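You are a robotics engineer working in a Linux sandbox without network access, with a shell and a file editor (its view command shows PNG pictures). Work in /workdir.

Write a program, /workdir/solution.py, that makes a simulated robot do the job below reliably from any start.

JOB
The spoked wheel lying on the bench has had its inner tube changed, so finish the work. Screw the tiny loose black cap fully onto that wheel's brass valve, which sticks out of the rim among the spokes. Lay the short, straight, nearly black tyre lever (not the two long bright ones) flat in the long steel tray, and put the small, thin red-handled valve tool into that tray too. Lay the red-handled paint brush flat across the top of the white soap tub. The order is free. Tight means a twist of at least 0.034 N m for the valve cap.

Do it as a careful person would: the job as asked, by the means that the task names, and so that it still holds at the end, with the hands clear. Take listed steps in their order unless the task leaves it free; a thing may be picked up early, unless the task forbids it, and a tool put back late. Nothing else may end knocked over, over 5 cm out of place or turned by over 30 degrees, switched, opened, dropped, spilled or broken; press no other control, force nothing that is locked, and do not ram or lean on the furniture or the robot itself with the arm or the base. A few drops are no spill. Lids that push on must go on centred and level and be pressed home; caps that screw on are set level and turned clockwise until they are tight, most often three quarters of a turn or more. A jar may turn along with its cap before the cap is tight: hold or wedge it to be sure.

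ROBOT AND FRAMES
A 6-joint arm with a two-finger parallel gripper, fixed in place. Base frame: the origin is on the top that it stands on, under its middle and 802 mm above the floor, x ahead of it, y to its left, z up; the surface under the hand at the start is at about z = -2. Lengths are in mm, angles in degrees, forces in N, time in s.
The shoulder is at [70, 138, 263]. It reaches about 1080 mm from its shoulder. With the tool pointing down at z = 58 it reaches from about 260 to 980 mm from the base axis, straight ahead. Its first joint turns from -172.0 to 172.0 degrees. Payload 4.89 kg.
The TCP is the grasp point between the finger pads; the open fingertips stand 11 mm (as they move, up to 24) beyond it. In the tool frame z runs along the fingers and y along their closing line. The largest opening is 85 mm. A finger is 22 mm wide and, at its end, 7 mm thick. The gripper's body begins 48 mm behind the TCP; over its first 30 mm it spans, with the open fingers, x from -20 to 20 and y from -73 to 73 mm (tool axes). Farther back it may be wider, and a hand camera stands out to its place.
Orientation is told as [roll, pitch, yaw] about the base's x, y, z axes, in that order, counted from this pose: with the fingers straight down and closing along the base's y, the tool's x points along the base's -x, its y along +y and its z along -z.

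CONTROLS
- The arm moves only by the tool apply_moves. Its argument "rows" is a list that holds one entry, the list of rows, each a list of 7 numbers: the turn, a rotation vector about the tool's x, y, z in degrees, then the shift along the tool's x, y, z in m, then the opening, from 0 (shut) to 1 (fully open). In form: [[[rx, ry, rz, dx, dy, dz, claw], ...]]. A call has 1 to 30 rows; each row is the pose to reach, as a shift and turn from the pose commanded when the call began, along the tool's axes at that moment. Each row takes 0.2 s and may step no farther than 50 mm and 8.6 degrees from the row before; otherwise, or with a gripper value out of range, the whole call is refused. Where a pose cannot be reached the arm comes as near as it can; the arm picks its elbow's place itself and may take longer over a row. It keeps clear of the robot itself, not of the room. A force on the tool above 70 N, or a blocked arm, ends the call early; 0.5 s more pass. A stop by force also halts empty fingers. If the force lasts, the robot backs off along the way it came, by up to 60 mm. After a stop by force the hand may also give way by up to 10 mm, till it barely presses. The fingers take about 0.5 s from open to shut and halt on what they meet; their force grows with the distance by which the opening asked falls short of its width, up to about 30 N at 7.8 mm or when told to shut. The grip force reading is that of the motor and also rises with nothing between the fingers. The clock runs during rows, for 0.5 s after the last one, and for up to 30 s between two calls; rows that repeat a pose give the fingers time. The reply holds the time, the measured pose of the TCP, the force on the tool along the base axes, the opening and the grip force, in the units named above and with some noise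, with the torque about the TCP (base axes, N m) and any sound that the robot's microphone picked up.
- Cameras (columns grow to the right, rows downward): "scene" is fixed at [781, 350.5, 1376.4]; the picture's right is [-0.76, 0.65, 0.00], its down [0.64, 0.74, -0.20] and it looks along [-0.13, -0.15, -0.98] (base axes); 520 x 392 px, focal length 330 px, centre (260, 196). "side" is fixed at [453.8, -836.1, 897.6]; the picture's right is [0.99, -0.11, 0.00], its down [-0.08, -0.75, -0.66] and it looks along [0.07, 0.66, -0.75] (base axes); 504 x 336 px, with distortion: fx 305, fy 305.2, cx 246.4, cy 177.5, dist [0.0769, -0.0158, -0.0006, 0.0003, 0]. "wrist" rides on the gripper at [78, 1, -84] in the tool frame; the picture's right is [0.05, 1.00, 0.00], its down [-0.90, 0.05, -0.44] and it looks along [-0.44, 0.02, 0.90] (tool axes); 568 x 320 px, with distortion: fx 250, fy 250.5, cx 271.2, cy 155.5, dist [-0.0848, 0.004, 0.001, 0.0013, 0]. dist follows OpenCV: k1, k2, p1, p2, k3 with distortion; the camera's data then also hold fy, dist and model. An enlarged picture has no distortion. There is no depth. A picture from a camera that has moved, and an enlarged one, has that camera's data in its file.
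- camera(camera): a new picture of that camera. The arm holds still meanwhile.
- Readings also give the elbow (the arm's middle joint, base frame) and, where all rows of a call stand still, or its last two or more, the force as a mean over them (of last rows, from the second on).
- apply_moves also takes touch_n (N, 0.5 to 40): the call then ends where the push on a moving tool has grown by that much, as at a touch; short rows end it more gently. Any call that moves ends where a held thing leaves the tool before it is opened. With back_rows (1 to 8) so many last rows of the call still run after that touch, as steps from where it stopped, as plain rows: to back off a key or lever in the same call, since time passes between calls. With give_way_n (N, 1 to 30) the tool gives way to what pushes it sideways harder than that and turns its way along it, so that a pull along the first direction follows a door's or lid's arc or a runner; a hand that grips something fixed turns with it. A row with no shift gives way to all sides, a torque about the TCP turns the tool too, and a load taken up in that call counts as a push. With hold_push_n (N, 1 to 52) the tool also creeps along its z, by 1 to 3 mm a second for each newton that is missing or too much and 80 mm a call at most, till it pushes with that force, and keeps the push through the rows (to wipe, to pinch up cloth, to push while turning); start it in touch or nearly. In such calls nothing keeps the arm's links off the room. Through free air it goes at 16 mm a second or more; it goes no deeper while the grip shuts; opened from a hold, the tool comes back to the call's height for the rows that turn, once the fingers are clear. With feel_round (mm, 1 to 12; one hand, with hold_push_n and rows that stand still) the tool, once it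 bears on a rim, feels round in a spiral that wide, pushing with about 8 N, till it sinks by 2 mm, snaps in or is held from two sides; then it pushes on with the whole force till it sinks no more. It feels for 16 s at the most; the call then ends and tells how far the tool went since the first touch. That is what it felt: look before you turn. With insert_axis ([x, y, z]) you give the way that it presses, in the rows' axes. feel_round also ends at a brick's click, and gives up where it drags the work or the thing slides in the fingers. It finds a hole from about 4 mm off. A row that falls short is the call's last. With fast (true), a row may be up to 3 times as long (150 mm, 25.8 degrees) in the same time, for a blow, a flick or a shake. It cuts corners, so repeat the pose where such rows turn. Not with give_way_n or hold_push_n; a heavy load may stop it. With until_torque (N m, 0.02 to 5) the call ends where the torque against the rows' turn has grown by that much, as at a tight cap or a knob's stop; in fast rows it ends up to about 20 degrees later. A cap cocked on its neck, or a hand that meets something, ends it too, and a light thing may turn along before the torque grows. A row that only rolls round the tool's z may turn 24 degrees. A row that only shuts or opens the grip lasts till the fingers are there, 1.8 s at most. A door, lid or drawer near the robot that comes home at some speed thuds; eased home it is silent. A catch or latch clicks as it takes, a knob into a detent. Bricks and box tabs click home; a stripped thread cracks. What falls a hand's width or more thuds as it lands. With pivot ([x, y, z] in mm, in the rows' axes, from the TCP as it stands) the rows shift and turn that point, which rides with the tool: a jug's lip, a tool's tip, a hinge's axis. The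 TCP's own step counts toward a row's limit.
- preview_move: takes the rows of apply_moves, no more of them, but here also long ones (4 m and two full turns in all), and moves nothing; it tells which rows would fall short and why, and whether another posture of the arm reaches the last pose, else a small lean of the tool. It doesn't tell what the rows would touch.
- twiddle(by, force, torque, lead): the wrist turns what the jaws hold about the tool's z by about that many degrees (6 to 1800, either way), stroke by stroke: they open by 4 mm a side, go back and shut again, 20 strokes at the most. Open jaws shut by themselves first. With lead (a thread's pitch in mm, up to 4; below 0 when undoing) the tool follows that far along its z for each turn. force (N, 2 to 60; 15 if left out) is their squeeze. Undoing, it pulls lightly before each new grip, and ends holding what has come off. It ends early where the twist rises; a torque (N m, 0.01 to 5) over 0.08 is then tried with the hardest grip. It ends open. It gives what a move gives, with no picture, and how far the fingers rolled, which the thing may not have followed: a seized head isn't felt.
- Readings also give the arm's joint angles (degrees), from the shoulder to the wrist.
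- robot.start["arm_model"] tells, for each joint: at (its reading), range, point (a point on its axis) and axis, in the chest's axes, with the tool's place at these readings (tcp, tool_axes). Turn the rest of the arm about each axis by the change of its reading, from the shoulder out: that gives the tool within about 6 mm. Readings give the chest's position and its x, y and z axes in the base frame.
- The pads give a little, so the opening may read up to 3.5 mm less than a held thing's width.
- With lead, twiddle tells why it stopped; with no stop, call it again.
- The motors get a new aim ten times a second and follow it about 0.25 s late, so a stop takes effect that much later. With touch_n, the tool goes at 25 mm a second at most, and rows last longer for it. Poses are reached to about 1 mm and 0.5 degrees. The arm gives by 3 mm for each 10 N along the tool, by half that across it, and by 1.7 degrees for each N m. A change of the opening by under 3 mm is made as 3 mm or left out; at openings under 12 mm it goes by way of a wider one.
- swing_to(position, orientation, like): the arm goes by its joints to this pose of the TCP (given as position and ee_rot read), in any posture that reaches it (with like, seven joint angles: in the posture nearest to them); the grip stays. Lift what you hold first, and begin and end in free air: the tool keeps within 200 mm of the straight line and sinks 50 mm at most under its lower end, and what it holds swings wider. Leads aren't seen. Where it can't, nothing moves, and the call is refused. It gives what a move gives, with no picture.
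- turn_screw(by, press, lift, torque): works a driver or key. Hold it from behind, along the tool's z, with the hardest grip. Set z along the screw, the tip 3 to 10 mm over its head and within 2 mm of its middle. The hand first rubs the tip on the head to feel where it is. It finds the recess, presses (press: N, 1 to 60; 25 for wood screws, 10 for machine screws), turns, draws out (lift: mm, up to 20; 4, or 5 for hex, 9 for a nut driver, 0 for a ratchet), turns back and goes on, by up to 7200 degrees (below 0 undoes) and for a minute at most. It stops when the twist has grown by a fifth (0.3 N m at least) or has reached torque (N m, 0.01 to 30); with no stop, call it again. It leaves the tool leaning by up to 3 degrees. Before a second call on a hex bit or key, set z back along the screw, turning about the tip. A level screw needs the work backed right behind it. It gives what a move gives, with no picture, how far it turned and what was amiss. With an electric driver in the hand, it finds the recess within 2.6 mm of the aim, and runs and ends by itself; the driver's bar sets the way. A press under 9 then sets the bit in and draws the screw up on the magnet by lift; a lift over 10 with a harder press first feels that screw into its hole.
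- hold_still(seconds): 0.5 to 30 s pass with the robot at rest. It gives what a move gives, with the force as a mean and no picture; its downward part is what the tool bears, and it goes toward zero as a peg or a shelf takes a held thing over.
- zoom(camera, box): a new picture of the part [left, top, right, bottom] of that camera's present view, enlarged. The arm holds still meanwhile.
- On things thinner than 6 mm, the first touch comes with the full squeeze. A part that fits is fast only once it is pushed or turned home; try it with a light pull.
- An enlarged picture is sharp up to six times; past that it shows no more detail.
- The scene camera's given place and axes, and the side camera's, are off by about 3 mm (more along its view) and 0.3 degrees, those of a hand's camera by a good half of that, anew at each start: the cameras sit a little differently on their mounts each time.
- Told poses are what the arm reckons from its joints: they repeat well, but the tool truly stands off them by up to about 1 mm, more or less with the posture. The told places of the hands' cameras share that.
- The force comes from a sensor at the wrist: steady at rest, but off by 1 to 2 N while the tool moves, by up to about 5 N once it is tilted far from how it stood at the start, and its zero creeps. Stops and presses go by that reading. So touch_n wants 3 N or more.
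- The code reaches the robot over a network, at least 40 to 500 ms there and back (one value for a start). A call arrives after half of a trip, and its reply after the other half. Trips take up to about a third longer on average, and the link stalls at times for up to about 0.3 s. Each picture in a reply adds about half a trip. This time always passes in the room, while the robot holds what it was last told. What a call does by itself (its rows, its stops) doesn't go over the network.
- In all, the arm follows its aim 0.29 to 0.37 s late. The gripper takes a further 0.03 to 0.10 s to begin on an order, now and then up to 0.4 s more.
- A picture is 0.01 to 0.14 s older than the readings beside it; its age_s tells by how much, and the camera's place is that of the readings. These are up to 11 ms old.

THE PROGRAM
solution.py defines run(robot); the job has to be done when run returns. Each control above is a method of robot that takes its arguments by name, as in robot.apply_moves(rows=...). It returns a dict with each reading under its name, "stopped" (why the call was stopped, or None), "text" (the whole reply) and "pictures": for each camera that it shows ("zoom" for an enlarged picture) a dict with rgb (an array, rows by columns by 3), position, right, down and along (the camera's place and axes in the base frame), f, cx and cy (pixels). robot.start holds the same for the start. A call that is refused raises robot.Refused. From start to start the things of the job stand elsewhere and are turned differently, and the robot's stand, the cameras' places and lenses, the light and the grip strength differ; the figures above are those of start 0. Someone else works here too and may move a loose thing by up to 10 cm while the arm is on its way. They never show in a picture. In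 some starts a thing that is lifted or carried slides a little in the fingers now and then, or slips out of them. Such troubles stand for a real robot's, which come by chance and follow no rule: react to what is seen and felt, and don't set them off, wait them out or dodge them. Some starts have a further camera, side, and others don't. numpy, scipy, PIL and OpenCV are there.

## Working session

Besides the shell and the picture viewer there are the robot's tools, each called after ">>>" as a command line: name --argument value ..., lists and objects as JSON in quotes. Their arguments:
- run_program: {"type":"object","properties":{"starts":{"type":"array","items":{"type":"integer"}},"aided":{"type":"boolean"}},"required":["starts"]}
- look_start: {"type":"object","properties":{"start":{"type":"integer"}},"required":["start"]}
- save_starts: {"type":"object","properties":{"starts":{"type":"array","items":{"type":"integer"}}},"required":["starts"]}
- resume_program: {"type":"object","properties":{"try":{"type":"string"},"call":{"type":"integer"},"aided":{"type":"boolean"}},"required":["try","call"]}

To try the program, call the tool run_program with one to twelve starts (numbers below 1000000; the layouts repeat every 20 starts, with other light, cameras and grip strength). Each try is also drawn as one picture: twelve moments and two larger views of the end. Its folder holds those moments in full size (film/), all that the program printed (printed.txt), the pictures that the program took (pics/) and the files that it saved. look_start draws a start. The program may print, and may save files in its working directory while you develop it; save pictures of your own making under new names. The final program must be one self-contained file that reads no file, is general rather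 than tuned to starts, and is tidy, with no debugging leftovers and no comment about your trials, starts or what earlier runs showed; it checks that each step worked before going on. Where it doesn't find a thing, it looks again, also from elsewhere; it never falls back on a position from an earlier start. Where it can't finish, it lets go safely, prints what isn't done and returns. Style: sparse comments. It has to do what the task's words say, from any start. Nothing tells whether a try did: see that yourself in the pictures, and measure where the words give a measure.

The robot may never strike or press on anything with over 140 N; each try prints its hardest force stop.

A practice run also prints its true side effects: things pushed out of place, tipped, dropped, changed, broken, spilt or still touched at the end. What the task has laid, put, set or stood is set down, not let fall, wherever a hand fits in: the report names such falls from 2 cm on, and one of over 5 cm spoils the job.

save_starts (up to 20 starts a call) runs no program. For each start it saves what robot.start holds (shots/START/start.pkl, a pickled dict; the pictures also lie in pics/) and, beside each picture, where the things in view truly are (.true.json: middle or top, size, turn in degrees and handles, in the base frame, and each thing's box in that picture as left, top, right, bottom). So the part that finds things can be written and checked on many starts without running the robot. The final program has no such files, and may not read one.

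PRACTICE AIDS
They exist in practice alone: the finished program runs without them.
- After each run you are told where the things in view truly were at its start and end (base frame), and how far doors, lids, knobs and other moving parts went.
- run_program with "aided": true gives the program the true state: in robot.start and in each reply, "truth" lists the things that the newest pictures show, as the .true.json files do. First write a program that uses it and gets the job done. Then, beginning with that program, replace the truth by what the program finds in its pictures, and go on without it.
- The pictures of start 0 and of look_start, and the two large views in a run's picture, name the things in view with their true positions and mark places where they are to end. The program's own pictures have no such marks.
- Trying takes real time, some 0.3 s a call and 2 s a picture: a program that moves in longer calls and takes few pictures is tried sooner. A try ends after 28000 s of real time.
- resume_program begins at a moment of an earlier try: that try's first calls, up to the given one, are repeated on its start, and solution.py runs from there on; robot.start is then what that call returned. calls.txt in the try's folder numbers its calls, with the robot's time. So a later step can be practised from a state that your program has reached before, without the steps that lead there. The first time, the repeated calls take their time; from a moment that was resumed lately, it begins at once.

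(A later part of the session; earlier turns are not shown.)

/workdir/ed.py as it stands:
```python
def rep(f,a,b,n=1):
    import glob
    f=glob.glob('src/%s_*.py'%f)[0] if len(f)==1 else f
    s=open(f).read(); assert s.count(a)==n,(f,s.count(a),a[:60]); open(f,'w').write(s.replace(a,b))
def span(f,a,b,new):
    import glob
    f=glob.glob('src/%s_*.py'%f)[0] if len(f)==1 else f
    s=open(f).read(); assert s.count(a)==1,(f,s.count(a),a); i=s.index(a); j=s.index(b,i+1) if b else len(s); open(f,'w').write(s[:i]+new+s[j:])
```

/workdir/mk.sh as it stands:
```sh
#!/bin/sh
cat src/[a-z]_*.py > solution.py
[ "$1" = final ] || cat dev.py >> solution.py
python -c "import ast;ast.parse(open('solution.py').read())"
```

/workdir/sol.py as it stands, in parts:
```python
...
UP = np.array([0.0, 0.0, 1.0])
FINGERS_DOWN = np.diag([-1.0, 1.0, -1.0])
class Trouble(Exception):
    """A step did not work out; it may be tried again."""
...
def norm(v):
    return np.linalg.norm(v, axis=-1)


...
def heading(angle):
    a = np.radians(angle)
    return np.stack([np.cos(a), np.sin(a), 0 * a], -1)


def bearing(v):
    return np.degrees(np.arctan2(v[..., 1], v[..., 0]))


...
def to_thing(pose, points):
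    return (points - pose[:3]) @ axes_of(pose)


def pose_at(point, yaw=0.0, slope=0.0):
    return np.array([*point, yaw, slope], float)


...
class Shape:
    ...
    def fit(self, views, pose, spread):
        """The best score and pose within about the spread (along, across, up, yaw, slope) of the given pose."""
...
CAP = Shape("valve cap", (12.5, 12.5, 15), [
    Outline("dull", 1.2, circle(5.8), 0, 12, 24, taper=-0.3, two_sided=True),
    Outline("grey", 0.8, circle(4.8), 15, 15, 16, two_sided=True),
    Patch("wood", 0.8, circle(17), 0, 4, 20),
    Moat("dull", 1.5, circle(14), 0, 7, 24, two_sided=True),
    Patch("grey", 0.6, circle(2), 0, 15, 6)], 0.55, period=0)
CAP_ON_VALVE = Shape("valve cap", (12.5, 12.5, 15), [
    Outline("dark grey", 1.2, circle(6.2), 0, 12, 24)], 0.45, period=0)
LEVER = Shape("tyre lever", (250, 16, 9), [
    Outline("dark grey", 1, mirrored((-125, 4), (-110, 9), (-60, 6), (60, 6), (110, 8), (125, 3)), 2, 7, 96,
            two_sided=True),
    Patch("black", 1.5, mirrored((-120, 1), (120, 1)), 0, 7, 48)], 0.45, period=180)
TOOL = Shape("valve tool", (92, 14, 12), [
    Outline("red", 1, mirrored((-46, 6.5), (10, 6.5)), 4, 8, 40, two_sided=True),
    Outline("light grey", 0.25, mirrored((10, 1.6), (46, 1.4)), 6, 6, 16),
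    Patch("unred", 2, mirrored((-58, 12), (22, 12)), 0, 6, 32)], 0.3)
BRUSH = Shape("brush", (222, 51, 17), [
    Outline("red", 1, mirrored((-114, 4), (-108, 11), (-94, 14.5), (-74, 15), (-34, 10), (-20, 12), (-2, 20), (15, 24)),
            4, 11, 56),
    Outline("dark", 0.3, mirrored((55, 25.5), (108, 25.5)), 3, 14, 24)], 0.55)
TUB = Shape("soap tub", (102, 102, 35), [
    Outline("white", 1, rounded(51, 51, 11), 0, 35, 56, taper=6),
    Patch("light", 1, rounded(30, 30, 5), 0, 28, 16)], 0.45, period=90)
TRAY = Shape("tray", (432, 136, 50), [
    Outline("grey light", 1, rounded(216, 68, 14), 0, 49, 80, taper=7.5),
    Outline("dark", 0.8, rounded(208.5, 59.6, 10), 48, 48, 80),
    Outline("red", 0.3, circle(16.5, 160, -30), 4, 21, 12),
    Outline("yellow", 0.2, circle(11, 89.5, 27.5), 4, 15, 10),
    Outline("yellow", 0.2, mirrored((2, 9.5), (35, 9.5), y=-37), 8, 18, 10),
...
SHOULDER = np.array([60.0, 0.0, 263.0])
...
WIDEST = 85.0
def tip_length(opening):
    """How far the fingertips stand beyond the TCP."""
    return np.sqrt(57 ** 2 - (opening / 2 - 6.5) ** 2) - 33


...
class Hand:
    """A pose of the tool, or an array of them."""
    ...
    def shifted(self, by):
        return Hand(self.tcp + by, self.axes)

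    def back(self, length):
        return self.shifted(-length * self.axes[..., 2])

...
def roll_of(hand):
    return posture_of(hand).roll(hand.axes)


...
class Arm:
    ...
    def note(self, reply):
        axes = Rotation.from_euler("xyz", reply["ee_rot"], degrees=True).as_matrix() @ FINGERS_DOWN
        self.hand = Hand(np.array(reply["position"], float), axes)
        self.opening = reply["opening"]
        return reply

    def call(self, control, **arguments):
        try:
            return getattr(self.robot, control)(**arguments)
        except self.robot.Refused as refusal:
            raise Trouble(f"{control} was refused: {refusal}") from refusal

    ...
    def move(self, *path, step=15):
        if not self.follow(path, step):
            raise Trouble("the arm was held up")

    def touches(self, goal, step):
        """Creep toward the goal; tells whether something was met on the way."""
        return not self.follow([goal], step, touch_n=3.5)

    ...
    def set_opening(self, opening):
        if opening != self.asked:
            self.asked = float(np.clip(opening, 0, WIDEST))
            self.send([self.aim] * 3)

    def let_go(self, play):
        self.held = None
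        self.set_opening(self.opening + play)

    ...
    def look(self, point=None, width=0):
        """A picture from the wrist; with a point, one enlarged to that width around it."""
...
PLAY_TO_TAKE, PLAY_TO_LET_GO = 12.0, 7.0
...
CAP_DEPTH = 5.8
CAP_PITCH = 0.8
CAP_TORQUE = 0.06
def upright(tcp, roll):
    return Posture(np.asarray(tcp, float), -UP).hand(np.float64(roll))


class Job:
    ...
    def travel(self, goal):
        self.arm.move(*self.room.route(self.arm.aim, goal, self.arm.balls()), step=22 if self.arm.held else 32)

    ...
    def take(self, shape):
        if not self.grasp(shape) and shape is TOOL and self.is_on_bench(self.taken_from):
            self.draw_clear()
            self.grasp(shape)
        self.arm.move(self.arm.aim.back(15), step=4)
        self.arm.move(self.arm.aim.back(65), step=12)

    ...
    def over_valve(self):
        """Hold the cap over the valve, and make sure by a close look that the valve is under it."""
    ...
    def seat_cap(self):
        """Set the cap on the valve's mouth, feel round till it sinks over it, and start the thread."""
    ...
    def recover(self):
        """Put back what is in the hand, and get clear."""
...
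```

```bash
cd /workdir && cat src/f_job.py; cat dev.py
```

```text
# ---------------------------------------------------------------- the job

VALVE_HEIGHT = 111.5
CAP_DEPTH = 5.8
CAP_PITCH = 0.8
CAP_TORQUE = 0.06


def upright(tcp, roll):
    return Posture(np.asarray(tcp, float), -UP).hand(np.float64(roll))


class Job:
    def __init__(self, robot):
        self.robot, self.arm, self.room = robot, Arm(robot), Room()
        self.poses = self.room.poses
        self.scene, self.scene_error = View(robot.start["pictures"]["scene"]), np.zeros(3)
        self.valve = self.taken_from = None
        self.grips_tried = {shape: [] for shape in HOLDS}

    def travel(self, goal):
        self.arm.move(*self.room.route(self.arm.aim, goal, self.arm.balls()), step=22 if self.arm.held else 32)

    def from_hub(self, points):
        return norm((points - self.poses[WHEEL][:3])[..., :2])

    # Finding things

    def survey(self, swing):
        """Move the arm aside by that angle and take a sharp picture of the whole bench."""
        wheels = self.candidates(WHEEL, self.scene)
        angle = swing + (bearing(wheels[0][1][:3] - SHOULDER) if wheels else 0)
        self.travel(upright(SHOULDER + 470 * heading(np.clip(angle, -90, 90)) + UP * 120, 0))
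        self.scene = self.arm.overview("scene", 3)
        self.scene.eye += self.scene_error

    def on_bare_bench(self, shape, view, pose):
        """Tells a thing from a strip of something wider, unless it lies on the wheel, the tray or the tub."""
        if any(s in self.poses and s.distance(self.poses[s], pose[:3]) < 20 for s in (TRAY, TUB)):
            return True
        length, width, _ = shape.size
        sides = to_base(pose, [[(u, side * (width / 2 + 6), 4) for u in np.linspace(-0.5, 0.2, 12) * length] for side in (-1, 1)])
        return (~(view.read("wood", sides) < 0.3) | (self.from_hub(sides) < 300)).mean(1).min() > 0.3

    def matches(self, shape, view, middle, radius, allowed=None, count=5):
        return [(score, pose) for score, pose in shape.search(view, middle, radius, allowed, count)
                if shape not in (LEVER, TOOL) or self.on_bare_bench(shape, view, pose)]

    def candidates(self, shape, view):
        """Scores and poses of what may be that thing in a wide picture, the likeliest first."""
        middle = np.array([480, 300, self.room.bench])
        if shape not in HOLDS:
            return shape.search(view, middle, 850)[:2]

        def likely(points):
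            in_reach = (abs(norm(points[..., :2]) - 720) < 480) & (abs(bearing(points - SHOULDER) - 20) < 100)
            return in_reach * np.clip(1.2 - self.from_hub(points) / 1000, 0.9 if shape is BRUSH else 0.55, 1)

        found = (self.matches(shape, view, middle, 850, lambda p: (self.from_hub(p) > 240) * likely(p), 12)
                 + self.matches(shape, view, self.poses[WHEEL][:3] + UP * 106, 300, lambda p: self.from_hub(p) < 270))
        return sorted(found, key=lambda match: -match[0] * likely(match[1][:3]))[:3]

    def sight(self, shape, view, guess):
        """The pose of a thing near the guess in one picture, or None."""
        heights = [guess[2]] + ([self.room.bench + h for h in (0, 35, 70, 105)] if shape in HOLDS else [])
        best = shape.least_score, None
        for height in heights:
            best = max([best, *self.matches(shape, view, np.array([*guess[:2], height]), 135)], key=lambda match: match[0])
            if best[0] > shape.least_score + 0.15:
                break
        return best[1]

    def examine(self, shape, guess):
        """Look at a thing from two sides and note its pose; tells whether it was there."""
        views, sightings = [], []
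        while len(views) < (5 if sightings else 2):
            self.travel(plan_view(self.room, self.arm, shape, guess, views[-2:]))
            views.append(self.arm.look())
            pose = self.sight(shape, views[-1], guess)
            if pose is None:
                continue
            guess = pose
            sightings.append((views[-1], pose))
            if len(sightings) > 1 and self.settle(shape, *zip(*sightings[-2:])):
                return True
        return False

    def settle(self, shape, views, poses):
        point, miss = crossing([v.eye for v in views], [p[:3] - v.eye for v, p in zip(views, poses)])
        spread = [1.5 + shape.size[0] / 60, 2, 3, 1, 3 * (shape in (LEVER, BRUSH, TOOL))]
        starts = [poses[1]] + ([pose_at(point, poses[1][3])] if miss < 6 and -25 < point[2] < 140 else [])
        score, pose = max((shape.fit(views, start, spread) for start in starts), key=lambda match: match[0])
        if score < shape.least_score:
            return False
        if self.is_on_bench(pose) or shape not in HOLDS:
            pose = shape.fit(views, pose_at((*pose[:2], self.room.bench), pose[3]), [2, 2, 0, 1, 0])[1]
        self.poses[shape] = pose
        self.room.map_clutter(views, shape)
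        return True

    def guesses(self, shape):
        if shape in self.poses:
            yield self.poses.pop(shape) if shape in HOLDS else self.poses[shape]
        for view in self.wide_views():
            yield from (pose for score, pose in self.candidates(shape, view) if score > 0.7 * shape.least_score)

    def wide_views(self):
        """The bench from the scene camera, with the arm out of the way, and then from the wrist."""
        for swing in (-55, 55):
            self.survey(swing)
            yield self.scene
        for swing, radius, roll in ((20, 780, 0), (45, 760, 0), (60, 480, 90), (0, 620, 0)):
            place = SHOULDER + radius * heading(bearing(self.poses[WHEEL][:3] - SHOULDER) + swing)
            with suppress(OutOfReach):
                self.travel(upright(place + UP * 40, roll))
                yield self.arm.corrected(self.arm.overview("wrist", 2))

    def locate(self, shape):
        for guess in self.guesses(shape):
            with suppress(OutOfReach):
                if self.examine(shape, guess):
                    return
        raise Trouble(f"the {shape.name} was not found")

    def still_there(self, shape):
        nearby = self.poses[shape] + np.pad(level_grid(np.zeros(3), 4, 0.75).reshape(-1, 3), ((0, 0), (0, 2)))
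        return shape.score([self.arm.look()], nearby).max() > 0.7 * shape.least_score

    def has_stayed(self, target, near):
        """A look at the tray or the tub from close by the way down to it."""
        pose = self.poses[target]
        self.travel(plan_view(self.room, self.arm, target, pose, near=near))
        now = self.sight(target, self.arm.look(), pose)
        return now is not None and norm((now - pose)[:2]) < 10 and abs(wrap(now[3] - pose[3], target.period)) < 5

    def get_bearings(self):
        """A rough map from the scene camera, set right by where the wheel proves to be."""
        for swing in (-55, 55):
            self.survey(swing)
            for shape in (WHEEL, WRENCH, TRAY, TUB, BRUSH, LEVER, TOOL, CAP):
                matches = self.candidates(shape, self.scene) if shape is WHEEL or WHEEL in self.poses else []
                if shape not in self.poses and matches and matches[0][0] > 0.8 * shape.least_score:
                    self.poses[shape] = matches[0][1]
            if all(shape in self.poses for shape in (WHEEL, TRAY, TUB)):
                break
        if WHEEL not in self.poses:
            raise Trouble("the wheel was not found")
        self.find_valve()
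        rough = self.poses[WHEEL]
        self.room.bench = self.valve[2] - VALVE_HEIGHT
        self.touch_bench()
        if self.examine(WHEEL, rough):
            self.scene_error += (self.poses[WHEEL] - rough)[:3]
            for shape in self.poses.keys() - {WHEEL}:
                self.poses[shape][:3] += (self.poses[WHEEL] - rough)[:3]

    def bare_spot(self, near):
        """A place close by on open bench, clear of the tyre and in easy reach."""
        grid = level_grid((*near[:2], self.room.bench), 80, 4)
        taken = ndimage.binary_opening(~(self.scene.read("wood", grid) > 0.2), iterations=2)
        gap = np.min([4 * ndimage.distance_transform_edt(~taken), self.room.distance(grid + UP * 10),
                      self.from_hub(grid) - 315, Posture(grid + UP * 100, -UP).slack], 0)
        return grid.reshape(-1, 3)[np.argmin(norm(grid - near) + 8 * np.maximum(65 - gap, 0))]

    def touch_bench(self):
        arm, room = self.arm, self.room
        beyond_wheel = self.poses[WHEEL][:3] + 380 * heading(bearing(self.poses[WHEEL][:3]) + 50)
        hand = upright(self.bare_spot(beyond_wheel) + UP * tip_length(13), 0)
        arm.set_opening(13)
        self.travel(hand.back(90))
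        if not arm.touches(hand.back(12), 5) and arm.touches(hand.back(-12), 1):
            room.bench = arm.hand.tcp[2] - tip_length(13)
        arm.move(hand.back(90))
        arm.set_opening(WIDEST)

    def find_wheel(self):
        self.locate(WHEEL)
        self.survey(55)
        self.find_valve()

    def find_valve(self):
        """Try the brassiest spots just inside the rim."""
        grid = level_grid(self.poses[WHEEL][:3] + UP * 100, 140, 1.5)
        yellow = np.nan_to_num(self.scene.read("yellow", grid))
        brass = ndimage.gaussian_filter(yellow - ndimage.grey_opening(yellow, 13), 2.5) * (abs(self.from_hub(grid) - 175) < 22)
        peaks = np.argwhere((brass == ndimage.maximum_filter(brass, 41)) & (brass > 0))
        for i, j in sorted(peaks, key=lambda at: -brass[tuple(at)])[:6]:
            point = grid[i, j] + UP * (VALVE_HEIGHT - 100)
            self.travel(upright(point + UP * 110, 0))
            matches = VALVE.search(self.arm.look(point, 170), point, 45, count=5)
            if matches and matches[0][0] > 0.85 * VALVE.least_score and self.measure_valve(matches[0][1][:3]):
                return
        raise Trouble("the valve was not found")

    def measure_valve(self, point):
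        """Sight the valve's mouth from all round, which also shows how the camera sits on its mount."""
        rays = []
        self.arm.lens_error = np.zeros(6)
        for roll, lean, height in ((-40, 0, 90), (-120, 0, 55), (-40, 20, 55), (40, 0, 55), (120, 20, 55)):
            self.travel(Hand(point, upright(point, roll).axes @ turn([0, lean, 0])).back(height))
            view = self.arm.look(point, 64)
            matches = VALVE.search(view, point, 15, count=3)
            if matches and matches[0][0] > VALVE.least_score:
                rays.append((view.eye, unit(matches[0][1][:3] - view.eye), self.arm.hand.axes))
                point = crossing(*list(zip(*rays))[:2])[0] if len(rays) > 1 else matches[0][1][:3]
        if len(rays) < 4:
            return False

        def misses(x):
            return np.concatenate([np.cross(x[:3] - eye - axes @ x[3:6], turn(axes @ x[6:]) @ way) / 0.15
                                   for eye, way, axes in rays] + [x[3:6] / 2, x[6:] / 0.2])

        result = least_squares(misses, np.r_[point, np.zeros(6)])
        if np.abs(result.fun).max() > 5:
            return False
        self.valve, self.arm.lens_error = result.x[:3], result.x[3:]
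        return True

    # Taking and laying down

    def approach(self, shape):
        """Bring the hand close over a thing; gives the grip, the width to expect and whether the grip is firm."""
        tried = self.grips_tried[shape]
        for _ in range(4):
            self.arm.set_opening(WIDEST)
            self.locate(shape)
            firm_plan = plan_grip(self.room, shape, tried, firm=True)
            plan = firm_plan or plan_grip(self.room, shape, tried, firm=False)
            if plan is None:
                raise Trouble(f"the hand can't get at the {shape.name}")
            hand = plan[0].on(self.poses[shape])
            self.travel(hand.back(110))
            self.arm.set_opening(plan[1] + PLAY_TO_TAKE)
            self.arm.move(hand.back(55))
            if self.still_there(shape):
                return *plan, firm_plan is not None
            self.arm.move(hand.back(110))
        raise Trouble(f"the {shape.name} could not be made out from close by")

    def grasp(self, shape):
        """Shut the fingers on a thing; tells whether the grip is firm."""
        arm = self.arm
        if arm.held:
            raise Trouble(f"the {arm.held.name} is still in the hand")
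        grip, width, firm = self.approach(shape)
        self.grips_tried[shape].append(grip)
        pose = self.poses[shape]
        hand = grip.on(pose)
        if arm.is_blocked(hand.back(10), 4):
            raise Trouble(f"something is in the way of the {shape.name}")
        if arm.is_blocked(hand.back(0 if shape is CAP else -5 if self.is_on_bench(pose) else -3), 1.2):
            if arm.hand.tcp[2] - hand.tcp[2] > 4:
                raise Trouble(f"the fingers did not get down beside the {shape.name}")
            arm.move(arm.aim.back(0.8 + max(tip_length(width) - tip_length(arm.opening), 0)))
        if shape is CAP:
            seen = CAP.fit([arm.look(pose[:3] + UP * 7, 60)], pose, [1.5, 1.5, 0, 0, 0])[1]
            if norm(seen - pose) < 4:
                arm.move(Hand(np.r_[grip.on(seen).tcp[:2], arm.aim.tcp[2]], hand.axes))
                pose[:] = seen
        arm.set_opening(0)
        if abs(arm.opening - width) > 1.5 + width / 4:
            arm.let_go(PLAY_TO_TAKE)
            raise Trouble(f"the fingers missed the {shape.name}")
        self.grips_tried[shape].pop()
        arm.held, arm.held_width = shape, arm.opening
        arm.grip = Hand(to_thing(pose, arm.hand.tcp), grip.axes)
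        arm.grip.tcp -= grip.axes[:, 1] * ((arm.grip.tcp - grip.tcp) @ grip.axes[:, 1])
        self.taken_from = self.poses.pop(shape)
        return firm

    def is_on_bench(self, pose):
        return pose[2] < self.room.bench + 4

    def take(self, shape):
        if not self.grasp(shape) and shape is TOOL and self.is_on_bench(self.taken_from):
            self.draw_clear()
            self.grasp(shape)
        self.arm.move(self.arm.aim.back(15), step=4)
        self.arm.move(self.arm.aim.back(65), step=12)

    def draw_clear(self):
        """Slide the held thing away from the tyre to open bench, where a firm grip can be had."""
        arm, start = self.arm, self.taken_from
        depth = max(WHEEL.size[0] / 2 + 15 - self.from_hub(arm.held.corners(start)).min(), 0)
        outward = depth * heading(bearing(start[:3] - self.poses[WHEEL][:3]))
        spot = pose_at(self.bare_spot(start[:3] + outward), start[3])
        raised, there = arm.aim.shifted(UP * 5), arm.grip.on(spot)
        arm.move(raised, raised.shifted(outward), there.shifted(UP * 10), step=5)
        self.lower(there)
        self.release(spot)

    def lower(self, hand):
        """Come down on a pose till something bears the load; gives by how much the hand stays short of it."""
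        if not self.arm.is_blocked(hand.shifted(UP * 12), 5):
            self.arm.is_blocked(hand.shifted(UP * -14), 1.2)
        return self.arm.hand.tcp[2] - hand.tcp[2]

    def release(self, pose):
        arm = self.arm
        self.poses[arm.held] = pose
        arm.let_go(PLAY_TO_LET_GO + 1)
        arm.move(arm.aim.shifted(UP * 20), step=4)
        arm.move(arm.aim.shifted(UP * 60))
        arm.set_opening(WIDEST)

    def best_spot(self, shunned):
        arm = self.arm
        spot = plan_laying(self.room, arm.held, arm.grip[None], np.zeros(1), arm.held_width, shunned)[2]
        if spot is None:
            raise Trouble(f"the place for the {arm.held.name} is out of reach with this grip")
        return spot, arm.grip.on(spot)

    def lay(self, shape, target):
        shunned = []
        for _ in range(5):
            if not self.has_stayed(target, self.best_spot(shunned)[1].shifted(UP * 80)):
                self.locate(target)
            spot, hand = self.best_spot(shunned)
            self.travel(hand.shifted(UP * 80))
            if -12 < self.lower(hand) < 12 + 2 * len(shunned):
                return self.release(spot)
            shunned.append(spot)
            self.arm.move(hand.shifted(UP * 80))
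        raise Trouble(f"the {shape.name} found no rest at the {target.name}")

    def lies_right(self, shape, target):
        pose = self.poses[shape]
        middle, ends = to_thing(self.poses[target], pose[:3]), to_thing(self.poses[target], shape.corners(pose))
        if target is TUB:
            return norm(middle[:2]) < 28 and abs(middle[2] - 35) < 10 and abs(pose[4]) < 8
        return (np.abs(ends) < (216, 66, 55)).all() and (shape is TOOL or abs(pose[4]) < 7)

    def put_away(self, shape, target):
        self.locate(target)
        self.take(shape)
        self.lay(shape, target)
        self.locate(shape)
        if not self.lies_right(shape, target):
            raise Trouble(f"the {shape.name} does not lie as it should")

    # The cap

    def on_valve(self):
        """The pose of the tool in which the held cap stands on the valve's mouth."""
        hands = self.arm.grip.on(np.array([pose_at(self.valve, yaw) for yaw in range(0, 360, 10)]))
        return hands[np.argmin(strain(hands))]

    def over_valve(self):
        """Hold the cap over the valve, and make sure by a close look that the valve is under it."""
        for _ in range(3):
            self.travel(self.on_valve().shifted(UP * 35))
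            matches = VALVE.search(self.arm.look(self.valve, 64), self.valve, 12, count=3)
            if matches and matches[0][0] > 0.85 * VALVE.least_score:
                self.valve = matches[0][1][:3]
                return
            self.find_wheel()
        raise Trouble("the valve could not be made out from close by")

    def seat_cap(self):
        """Set the cap on the valve's mouth, feel round till it sinks over it, and start the thread."""
        arm, seat = self.arm, self.on_valve()
        if arm.touches(seat.shifted(UP * 9), 4) or not arm.touches(seat.shifted(UP * -9), 1):
            raise Trouble("the cap missed the valve")
        down = (-UP @ arm.aim.axes).tolist()
        arm.send([arm.aim] * 5, hold_push_n=6, feel_round=4, insert_axis=down)
        off = arm.hand.tcp - seat.tcp
        if not (-9 < off[2] < -1.5 and abs(off @ seat.axes[:, 1]) < 2.5):
            raise Trouble("the cap did not sink over the valve")
        axis = np.r_[self.valve[:2], arm.aim.tcp[2]]
        turns = [turn(-UP * angle) for angle in range(8, 65, 8)]
        arm.send([Hand(axis + by @ (arm.aim.tcp - axis), by @ arm.aim.axes) for by in turns], hold_push_n=4, insert_axis=down)
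        arm.let_go(9)
        arm.move(upright(self.valve + UP * (tip_length(CAP.size[1]) - 1.5), roll_of(arm.aim)), step=3)

    def tighten_cap(self):
        arm = self.arm
        for _ in range(4):
            reply = arm.note(arm.call("twiddle", by=1080, force=20, torque=CAP_TORQUE, lead=CAP_PITCH))
            arm.aim, arm.asked = arm.hand, arm.opening
            if abs(reply["fingers rolled"]) < 20:
                return
        raise Trouble("the cap did not get tight")

    def cap_is_home(self):
        arm, views = self.arm, []
        arm.move(arm.aim.back(40), step=8)
        arm.set_opening(WIDEST)
        for roll in (-70, 70):
            self.travel(upright(self.valve + UP * 65, roll))
            views.append(arm.look(self.valve, 64))
        home = pose_at(self.valve - UP * CAP_DEPTH)
        score, pose = CAP_ON_VALVE.fit(views, home, [1.5, 1.5, 1.5, 0, 0])
        return score > CAP_ON_VALVE.least_score and norm((pose - home)[:3]) < 1.5

    def fit_cap(self):
        self.take(CAP)
        self.over_valve()
        self.seat_cap()
        self.tighten_cap()
        self.cap_is_home()

    # The whole

    def recover(self):
        """Put back what is in the hand, and get clear."""
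        arm = self.arm
        if self.room.clearance(arm.hand, arm.balls()) < 30 or arm.hand.tcp[2] < 110:
            arm.follow([arm.aim.back(70)], 8)
        if arm.held:
            hand = arm.grip.on(self.taken_from)
            with suppress(OutOfReach):
                self.travel(hand.shifted(UP * 70))
            arm.touches(arm.aim.shifted(UP * (self.room.bench - arm.aim.tcp[2])), 2.5)
            self.release(self.taken_from)

    def attempt(self, step, *arguments):
        for _ in range(4):
            try:
                step(*arguments)
                return True
            except Trouble as trouble:
                print(f"Trouble: {trouble}.")
                if isinstance(trouble, Slipped):
                    self.poses[trouble.shape] = pose_at((*self.arm.hand.tcp[:2], self.room.bench))
            with suppress(Trouble):
                self.recover()
        return False


def run(robot):
    job = Job(robot)
    if job.attempt(job.get_bearings):
        job.attempt(job.put_away, LEVER, TRAY)
        job.attempt(job.fit_cap)
        job.attempt(job.put_away, TOOL, TRAY)
        job.attempt(job.put_away, BRUSH, TUB)
        job.attempt(job.survey, -55)


# ---- development logging
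import pickle, time, traceback
np.set_printoptions(precision=1, suppress=True, linewidth=200)
_run = run
def run(robot):
    LOG = open('log.txt', 'w'); N = [0, 0]; JOB = []
    def log(*a): print(*a, file=LOG, flush=True)
    def show(x):
        if isinstance(x, Shape): return x.name
        if isinstance(x, Hand): return 'H%s z%s' % (x.tcp, (x.axes[..., 2] * 100).round().astype(int))
        if isinstance(x, (tuple, list)): return '(' + ', '.join(show(y) for y in x[:4]) + ')'
        if isinstance(x, (float, np.floating)): return '%.2f' % x
        if isinstance(x, (View, Room, Arm, Job)): return '.'
        return str(x)
    call = Arm.call
    def call2(self, control, **k):
        r = call(self, control, **k); N[0] += 1
        if control in ('camera', 'zoom'):
            p = list(r['pictures'].values())[0]
            pickle.dump(dict(n=N[0], cam=k['camera'], pic=p, hand=(self.hand.tcp, self.hand.axes), opening=self.opening, err=self.lens_error,
                             held=self.held and self.held.name, grip=self.grip and (self.grip.tcp, self.grip.axes), stack=[f.name for f in traceback.extract_stack() if f.name != 'g'][-6:-1],
                             poses={s.name: q.copy() for s, q in JOB[0].poses.items()}, valve=JOB[0].valve, bench=JOB[0].room.bench, truth=r.get('truth')), open('log.pkl', 'ab'))
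            if k['camera'] != 'scene': log('    #%d pic %d' % (N[0], N[1]))
            N[1] += 1
        else:
            o = {a: b for a, b in k.items() if a != 'rows'}
            log('    #%d' % N[0], control[:7], len(k['rows'][0]) if 'rows' in k else '', o or '', r['position'], r['ee_rot'], 'F', r['wrist_force'], 'o', r['opening'], 'STOP ' + r['stopped'].replace('the force on the tool changed by as much as was asked', 'touch').split('; the commanded')[0][11:] if r['stopped'] else '',
                r['text'].replace('\n', '|') if control == 'twiddle' or 'feel_round' in k else '')
        return r
    Arm.call = call2
    def wrapped(f, name, before):
        def g(*a, **k):
            if before: log('>>', name, show(a[1:]))
            try: r = f(*a, **k)
            except Trouble as e: log('!!', name, e); raise
            if not before: log(' ', name, show(a[1:3]) if name != 'fit' else a[0].name + str(len(a[1])), '->', show(r))
            return r
        return g
    init = Job.__init__
    def init2(self, r): JOB.append(self); init(self, r)
    Job.__init__ = init2
    for n, f in list(vars(Job).items()):
        if callable(f) and n not in ('__init__', 'travel', 'from_hub', 'guesses', 'attempt', 'is_on_bench', 'wide_views', 'on_valve', 'best_spot', 'matches', 'on_bare_bench'):
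            setattr(Job, n, wrapped(f, n, n in ('take', 'lay', 'put_away', 'fit_cap', 'recover', 'locate', 'survey', 'get_bearings')))
    fit = Shape.fit; fit2 = wrapped(fit, 'fit', False)
    Shape.fit = lambda *a: (fit if traceback.extract_stack(limit=2)[0].name in ('search', '<listcomp>') else fit2)(*a)
    globals()['plan_grip'] = wrapped(plan_grip, 'plan_grip', False)
    t0 = time.process_time()
    _run(robot)
    log('END cpu', round(time.process_time() - t0), 'calls', N, 'valve', JOB[0].valve, 'bench', JOB[0].room.bench, JOB[0].arm.lens_error)
```

```bash
cd /workdir && cat ed.py lg.sh tr.sh capl.sh; ls; ls runs 2>/dev/null | tail -20; grep -h "twiddle" -m2 $(ls -d */011_start44 2>/dev/null)/log.txt | cut -c1-900
```

```text
def rep(f,a,b,n=1):
    import glob
    f=glob.glob('src/%s_*.py'%f)[0] if len(f)==1 else f
    s=open(f).read(); assert s.count(a)==n,(f,s.count(a),a[:60]); open(f,'w').write(s.replace(a,b))
def span(f,a,b,new):
    import glob
    f=glob.glob('src/%s_*.py'%f)[0] if len(f)==1 else f
    s=open(f).read(); assert s.count(a)==1,(f,s.count(a),a); i=s.index(a); j=s.index(b,i+1) if b else len(s); open(f,'w').write(s[:i]+new+s[j:])
#!/bin/sh
grep -v " pic \|candidates\|approach\|draw_from\|^>> locate\|settle" runs/$1/log.txt | awk '/^!!/{if(p)next;p=1;print;next}{p=0;print}' | sed "s/{'touch_n': 3.5}/T/; s/apply_m//; s/ t: .*since the first touch//; s/|chest.*//; s/  */ /g" | cut -c1-170
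#!/bin/sh
# troubles with context
n=${2:-3}
grep -v " pic \|sight\|candidates" runs/$1/log.txt | awk '/^!!/{if(p)next;p=1;print;next}{p=0;print}' | grep -B$n -E '^!!' | cut -c1-${3:-190}
#!/bin/sh
for d in runs/$1_*; do echo "$d $(grep -oE 'since the first touch: [^|]*|fingers rolled: [^|]*|cap_is_home.*|END.*' $d/log.txt | sed 's/since the first touch/sank/; s/fingers //' | tr '\n' ' ') $(grep -B1 cap_is_home $d/log.txt | grep -o '(0.*' | tr '\n' ' ')"; done
capl.sh
dev.py
ds.py
e1.py
ed.py
lg.sh
lib.py
mk.sh
mont.py
o0.txt
o1.txt
ortho.py
p1.py
p2.py
pics
runs
s1.py
shots
sol.py
solution.py
src
start0
t0.py
tr.py
tr.sh
v1.py
v2.py
v3.py
v4.py
v5.py
v6.py
v7.py
v8.py
v9.py
007_start28
007_start31
007_start33
007_start35
007_start37
007_start38
008_start2
009_start2
010_start40
010_start41
010_start42
010_start55
011_start43
011_start44
011_start47
011_start48
011_start49
011_start57
011_start60
011_start61
    #86 twiddle  {'by': 1080, 'force': 20, 'torque': 0.06, 'lead': 0.8} [607.9, -222.6, 123.5] [0.6, -1.0, -33.2] F [-0.7, 0.6, -0.3] o 18.4 STOP t the wrist rose to the torque asked for t: 232.7|position: [607.9, -222.6, 123.5]|ee_rot: [0.6, -1.0, -33.2]|wrist_force: [-0.7, 0.6, -0.3]|mean force: [-0.78, 0.6, -0.19]|wrist_torque: [-0.09, -0.09, 0.0]|opening: 18.4|grasp_force: 0.1|joint angles: [-35.5, 27.2, 0.0, 107.8, 135.9, 89.4, -2.3]|elbow: [222.1, -107.0, 641.0]|chest position: [0.1, -0.0, 263.1]|chest axes: [[1.0, 0.0, 0.0], [0.0, 1.0, 0.0], [0.0, 0.0, 1.0]]|fingers rolled: 632.0|strokes: 7|stopped: the twist at the wrist rose to the torque asked for
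    #87 twiddle  {'by': 1080, 'force': 20, 'torque': 0.06, 'lead': 0.8} [607.8, -222.5, 123.5] [0.5, -1.4, -32.0] F [-0.8, 0.5, -0.4] o 18.1 STOP t the wrist rose to the torque asked for t: 244.6|position: [607.8, -222.5, 123.5]|ee_rot: [0.5, -1.4, -32.0]|wrist_force: [-0.8, 0.5, -0.4]|mean force: [-0.73, 0.49, -0.36]|wrist_torque: [-0.07, -0.11, 0.0]|opening: 18.1|grasp_force: 0.0|joint angles: [-35.5, 27.1, 0.0, 108.1, 136.5, 89.4, -3.4]|elbow: [222.1, -107.0, 641.0]|chest position: [0.1, -0.0, 263.1]|chest axes: [[1.0, 0.0, 0.0], [0.0, 1.0, 0.0], [0.0, 0.0, 1.0]]|fingers rolled: 0.0|strokes: 2|stopped: the twist at the wrist rose to the torque asked for
```

```bash
cd /workdir && cat > e1.py <<'EOF'
from ed import *
span('f','        arm.let_go(9)\n        arm.move(upright(self.valve + UP * (tip_length','    # The whole','''        self.cap_is_on = True
        arm.let_go(9)
        arm.move(self.round_cap(), step=3)

    def round_cap(self):
        """The pose of the tool for turning the cap on the valve."""
        return upright(self.valve + UP * (tip_length(CAP.size[1]) - 1.5), roll_of(self.arm.aim))

    def tighten_cap(self):
        """Turn the cap till it stands the torque a second time; gives the angle turned."""
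        turned = 0
        for _ in range(5):
            rolled = self.arm.twist(1080, CAP_TORQUE, CAP_PITCH)
            turned += rolled
            if rolled < 20:
                return turned
        raise Trouble("the cap did not get tight")

    def unscrew_cap(self):
        arm, hand = self.arm, self.round_cap()
        self.travel(hand.back(50))
        arm.set_opening(CAP.size[1] + PLAY_TO_TAKE)
        if arm.touches(hand, 3):
            raise Trouble("the fingers did not get round the cap")
        arm.twist(-1440, 2 * CAP_TORQUE, -CAP_PITCH)
        if arm.opening > CAP.size[1] + 2:
            self.tighten_cap()
            raise Trouble("the cap did not come off again")
        self.cap_is_on, arm.asked = False, 0.0
        arm.hold(CAP, Hand(UP * (tip_length(CAP.size[1]) + 3.5), FINGERS_DOWN))
        arm.move(arm.aim.back(35), step=4)

    def cap_standoff(self):
        """By how much the cap is seen to stand above its home on the valve; None if it is not there."""
        arm, views = self.arm, []
        arm.move(arm.aim.back(40), step=8)
        arm.set_opening(WIDEST)
        for roll in (-70, 70):
            self.travel(upright(self.valve + UP * 65, roll))
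            views.append(arm.look(self.valve, 64))
        home = pose_at(self.valve - UP * CAP_DEPTH)
        score, pose = CAP_ON_VALVE.fit(views, home, [1.5, 1.5, 1.5, 0, 0])
        return pose[2] - home[2] if score > CAP_ON_VALVE.least_score and norm((pose - home)[:2]) < 4 else None

    def fit_cap(self):
        if self.cap_is_on:
            self.unscrew_cap()
        else:
            self.take(CAP)
        self.over_valve()
        self.seat_cap()
        turned = self.tighten_cap()
        standoff = self.cap_standoff()
        if standoff is None:
            self.cap_is_on = False
            raise Trouble("the cap is not on the valve")
        if turned < 450 and standoff > 0.8:
            raise Trouble("the cap jams before it is home")

''')
span('f','    def attempt(self',None,'''    def withdraw(self):
        self.recover()
        self.arm.set_opening(WIDEST)
        self.travel(upright(SHOULDER + 470 * heading(bearing(self.arm.aim.tcp - SHOULDER)) + UP * 120, 0))

    def attempt(self, step, *arguments):
        """Try a step a few times; tells whether it got done."""
        for _ in range(5):
            try:
                step(*arguments)
                return True
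            except Trouble as trouble:
                print(f"Trouble: {trouble}.")
                if isinstance(trouble, Slipped):
                    self.poses[trouble.shape] = pose_at((*self.arm.hand.tcp[:2], self.room.bench))
            with suppress(Trouble):
                self.recover()
        return False


def run(robot):
    job = Job(robot)
    steps = {"tyre lever into the tray": (job.put_away, LEVER, TRAY),
             "cap onto the valve": (job.fit_cap,),
             "valve tool into the tray": (job.put_away, TOOL, TRAY),
             "brush across the soap tub": (job.put_away, BRUSH, TUB)}
    ready = job.attempt(job.get_bearings)
    left = [name for name, step in steps.items() if not (ready and job.attempt(*step))]
    job.attempt(job.withdraw)
    print("Not done: " + "; ".join(left) + "." if left else "All done.")
''')
rep('f','''        self.valve = self.taken_from = None
''','''        self.valve = self.taken_from = None
        self.cap_is_on = False
''')
rep('f','''        arm.held, arm.held_width = shape, arm.opening
        arm.grip = Hand(to_thing(pose, arm.hand.tcp), grip.axes)
        arm.grip.tcp -= grip.axes[:, 1] * ((arm.grip.tcp - grip.tcp) @ grip.axes[:, 1])
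''','''        off, across = to_thing(pose, arm.hand.tcp) - grip.tcp, grip.axes[:, 1]
        arm.hold(shape, grip.shifted(off - across * (off @ across)))
''')
rep('d','''    def let_go(self, play):''','''    def twist(self, angle, torque, lead):
        """Turn what is between the fingers; gives how far they rolled."""
        reply = self.note(self.call("twiddle", by=angle, force=20, torque=torque, lead=lead))
        self.aim, self.asked = self.hand, self.opening
        return abs(reply["fingers rolled"])

    def hold(self, shape, grip):
        self.held, self.grip, self.held_width = shape, grip, self.opening

    def let_go(self, play):''')
rep('dev.py',"'on_valve', 'best_spot'","'on_valve', 'round_cap', 'best_spot'")
EOF
python e1.py && sed -i 's/cap_is_home/cap_standoff/g' capl.sh && ./mk.sh && echo ok
```

```text
ok
```

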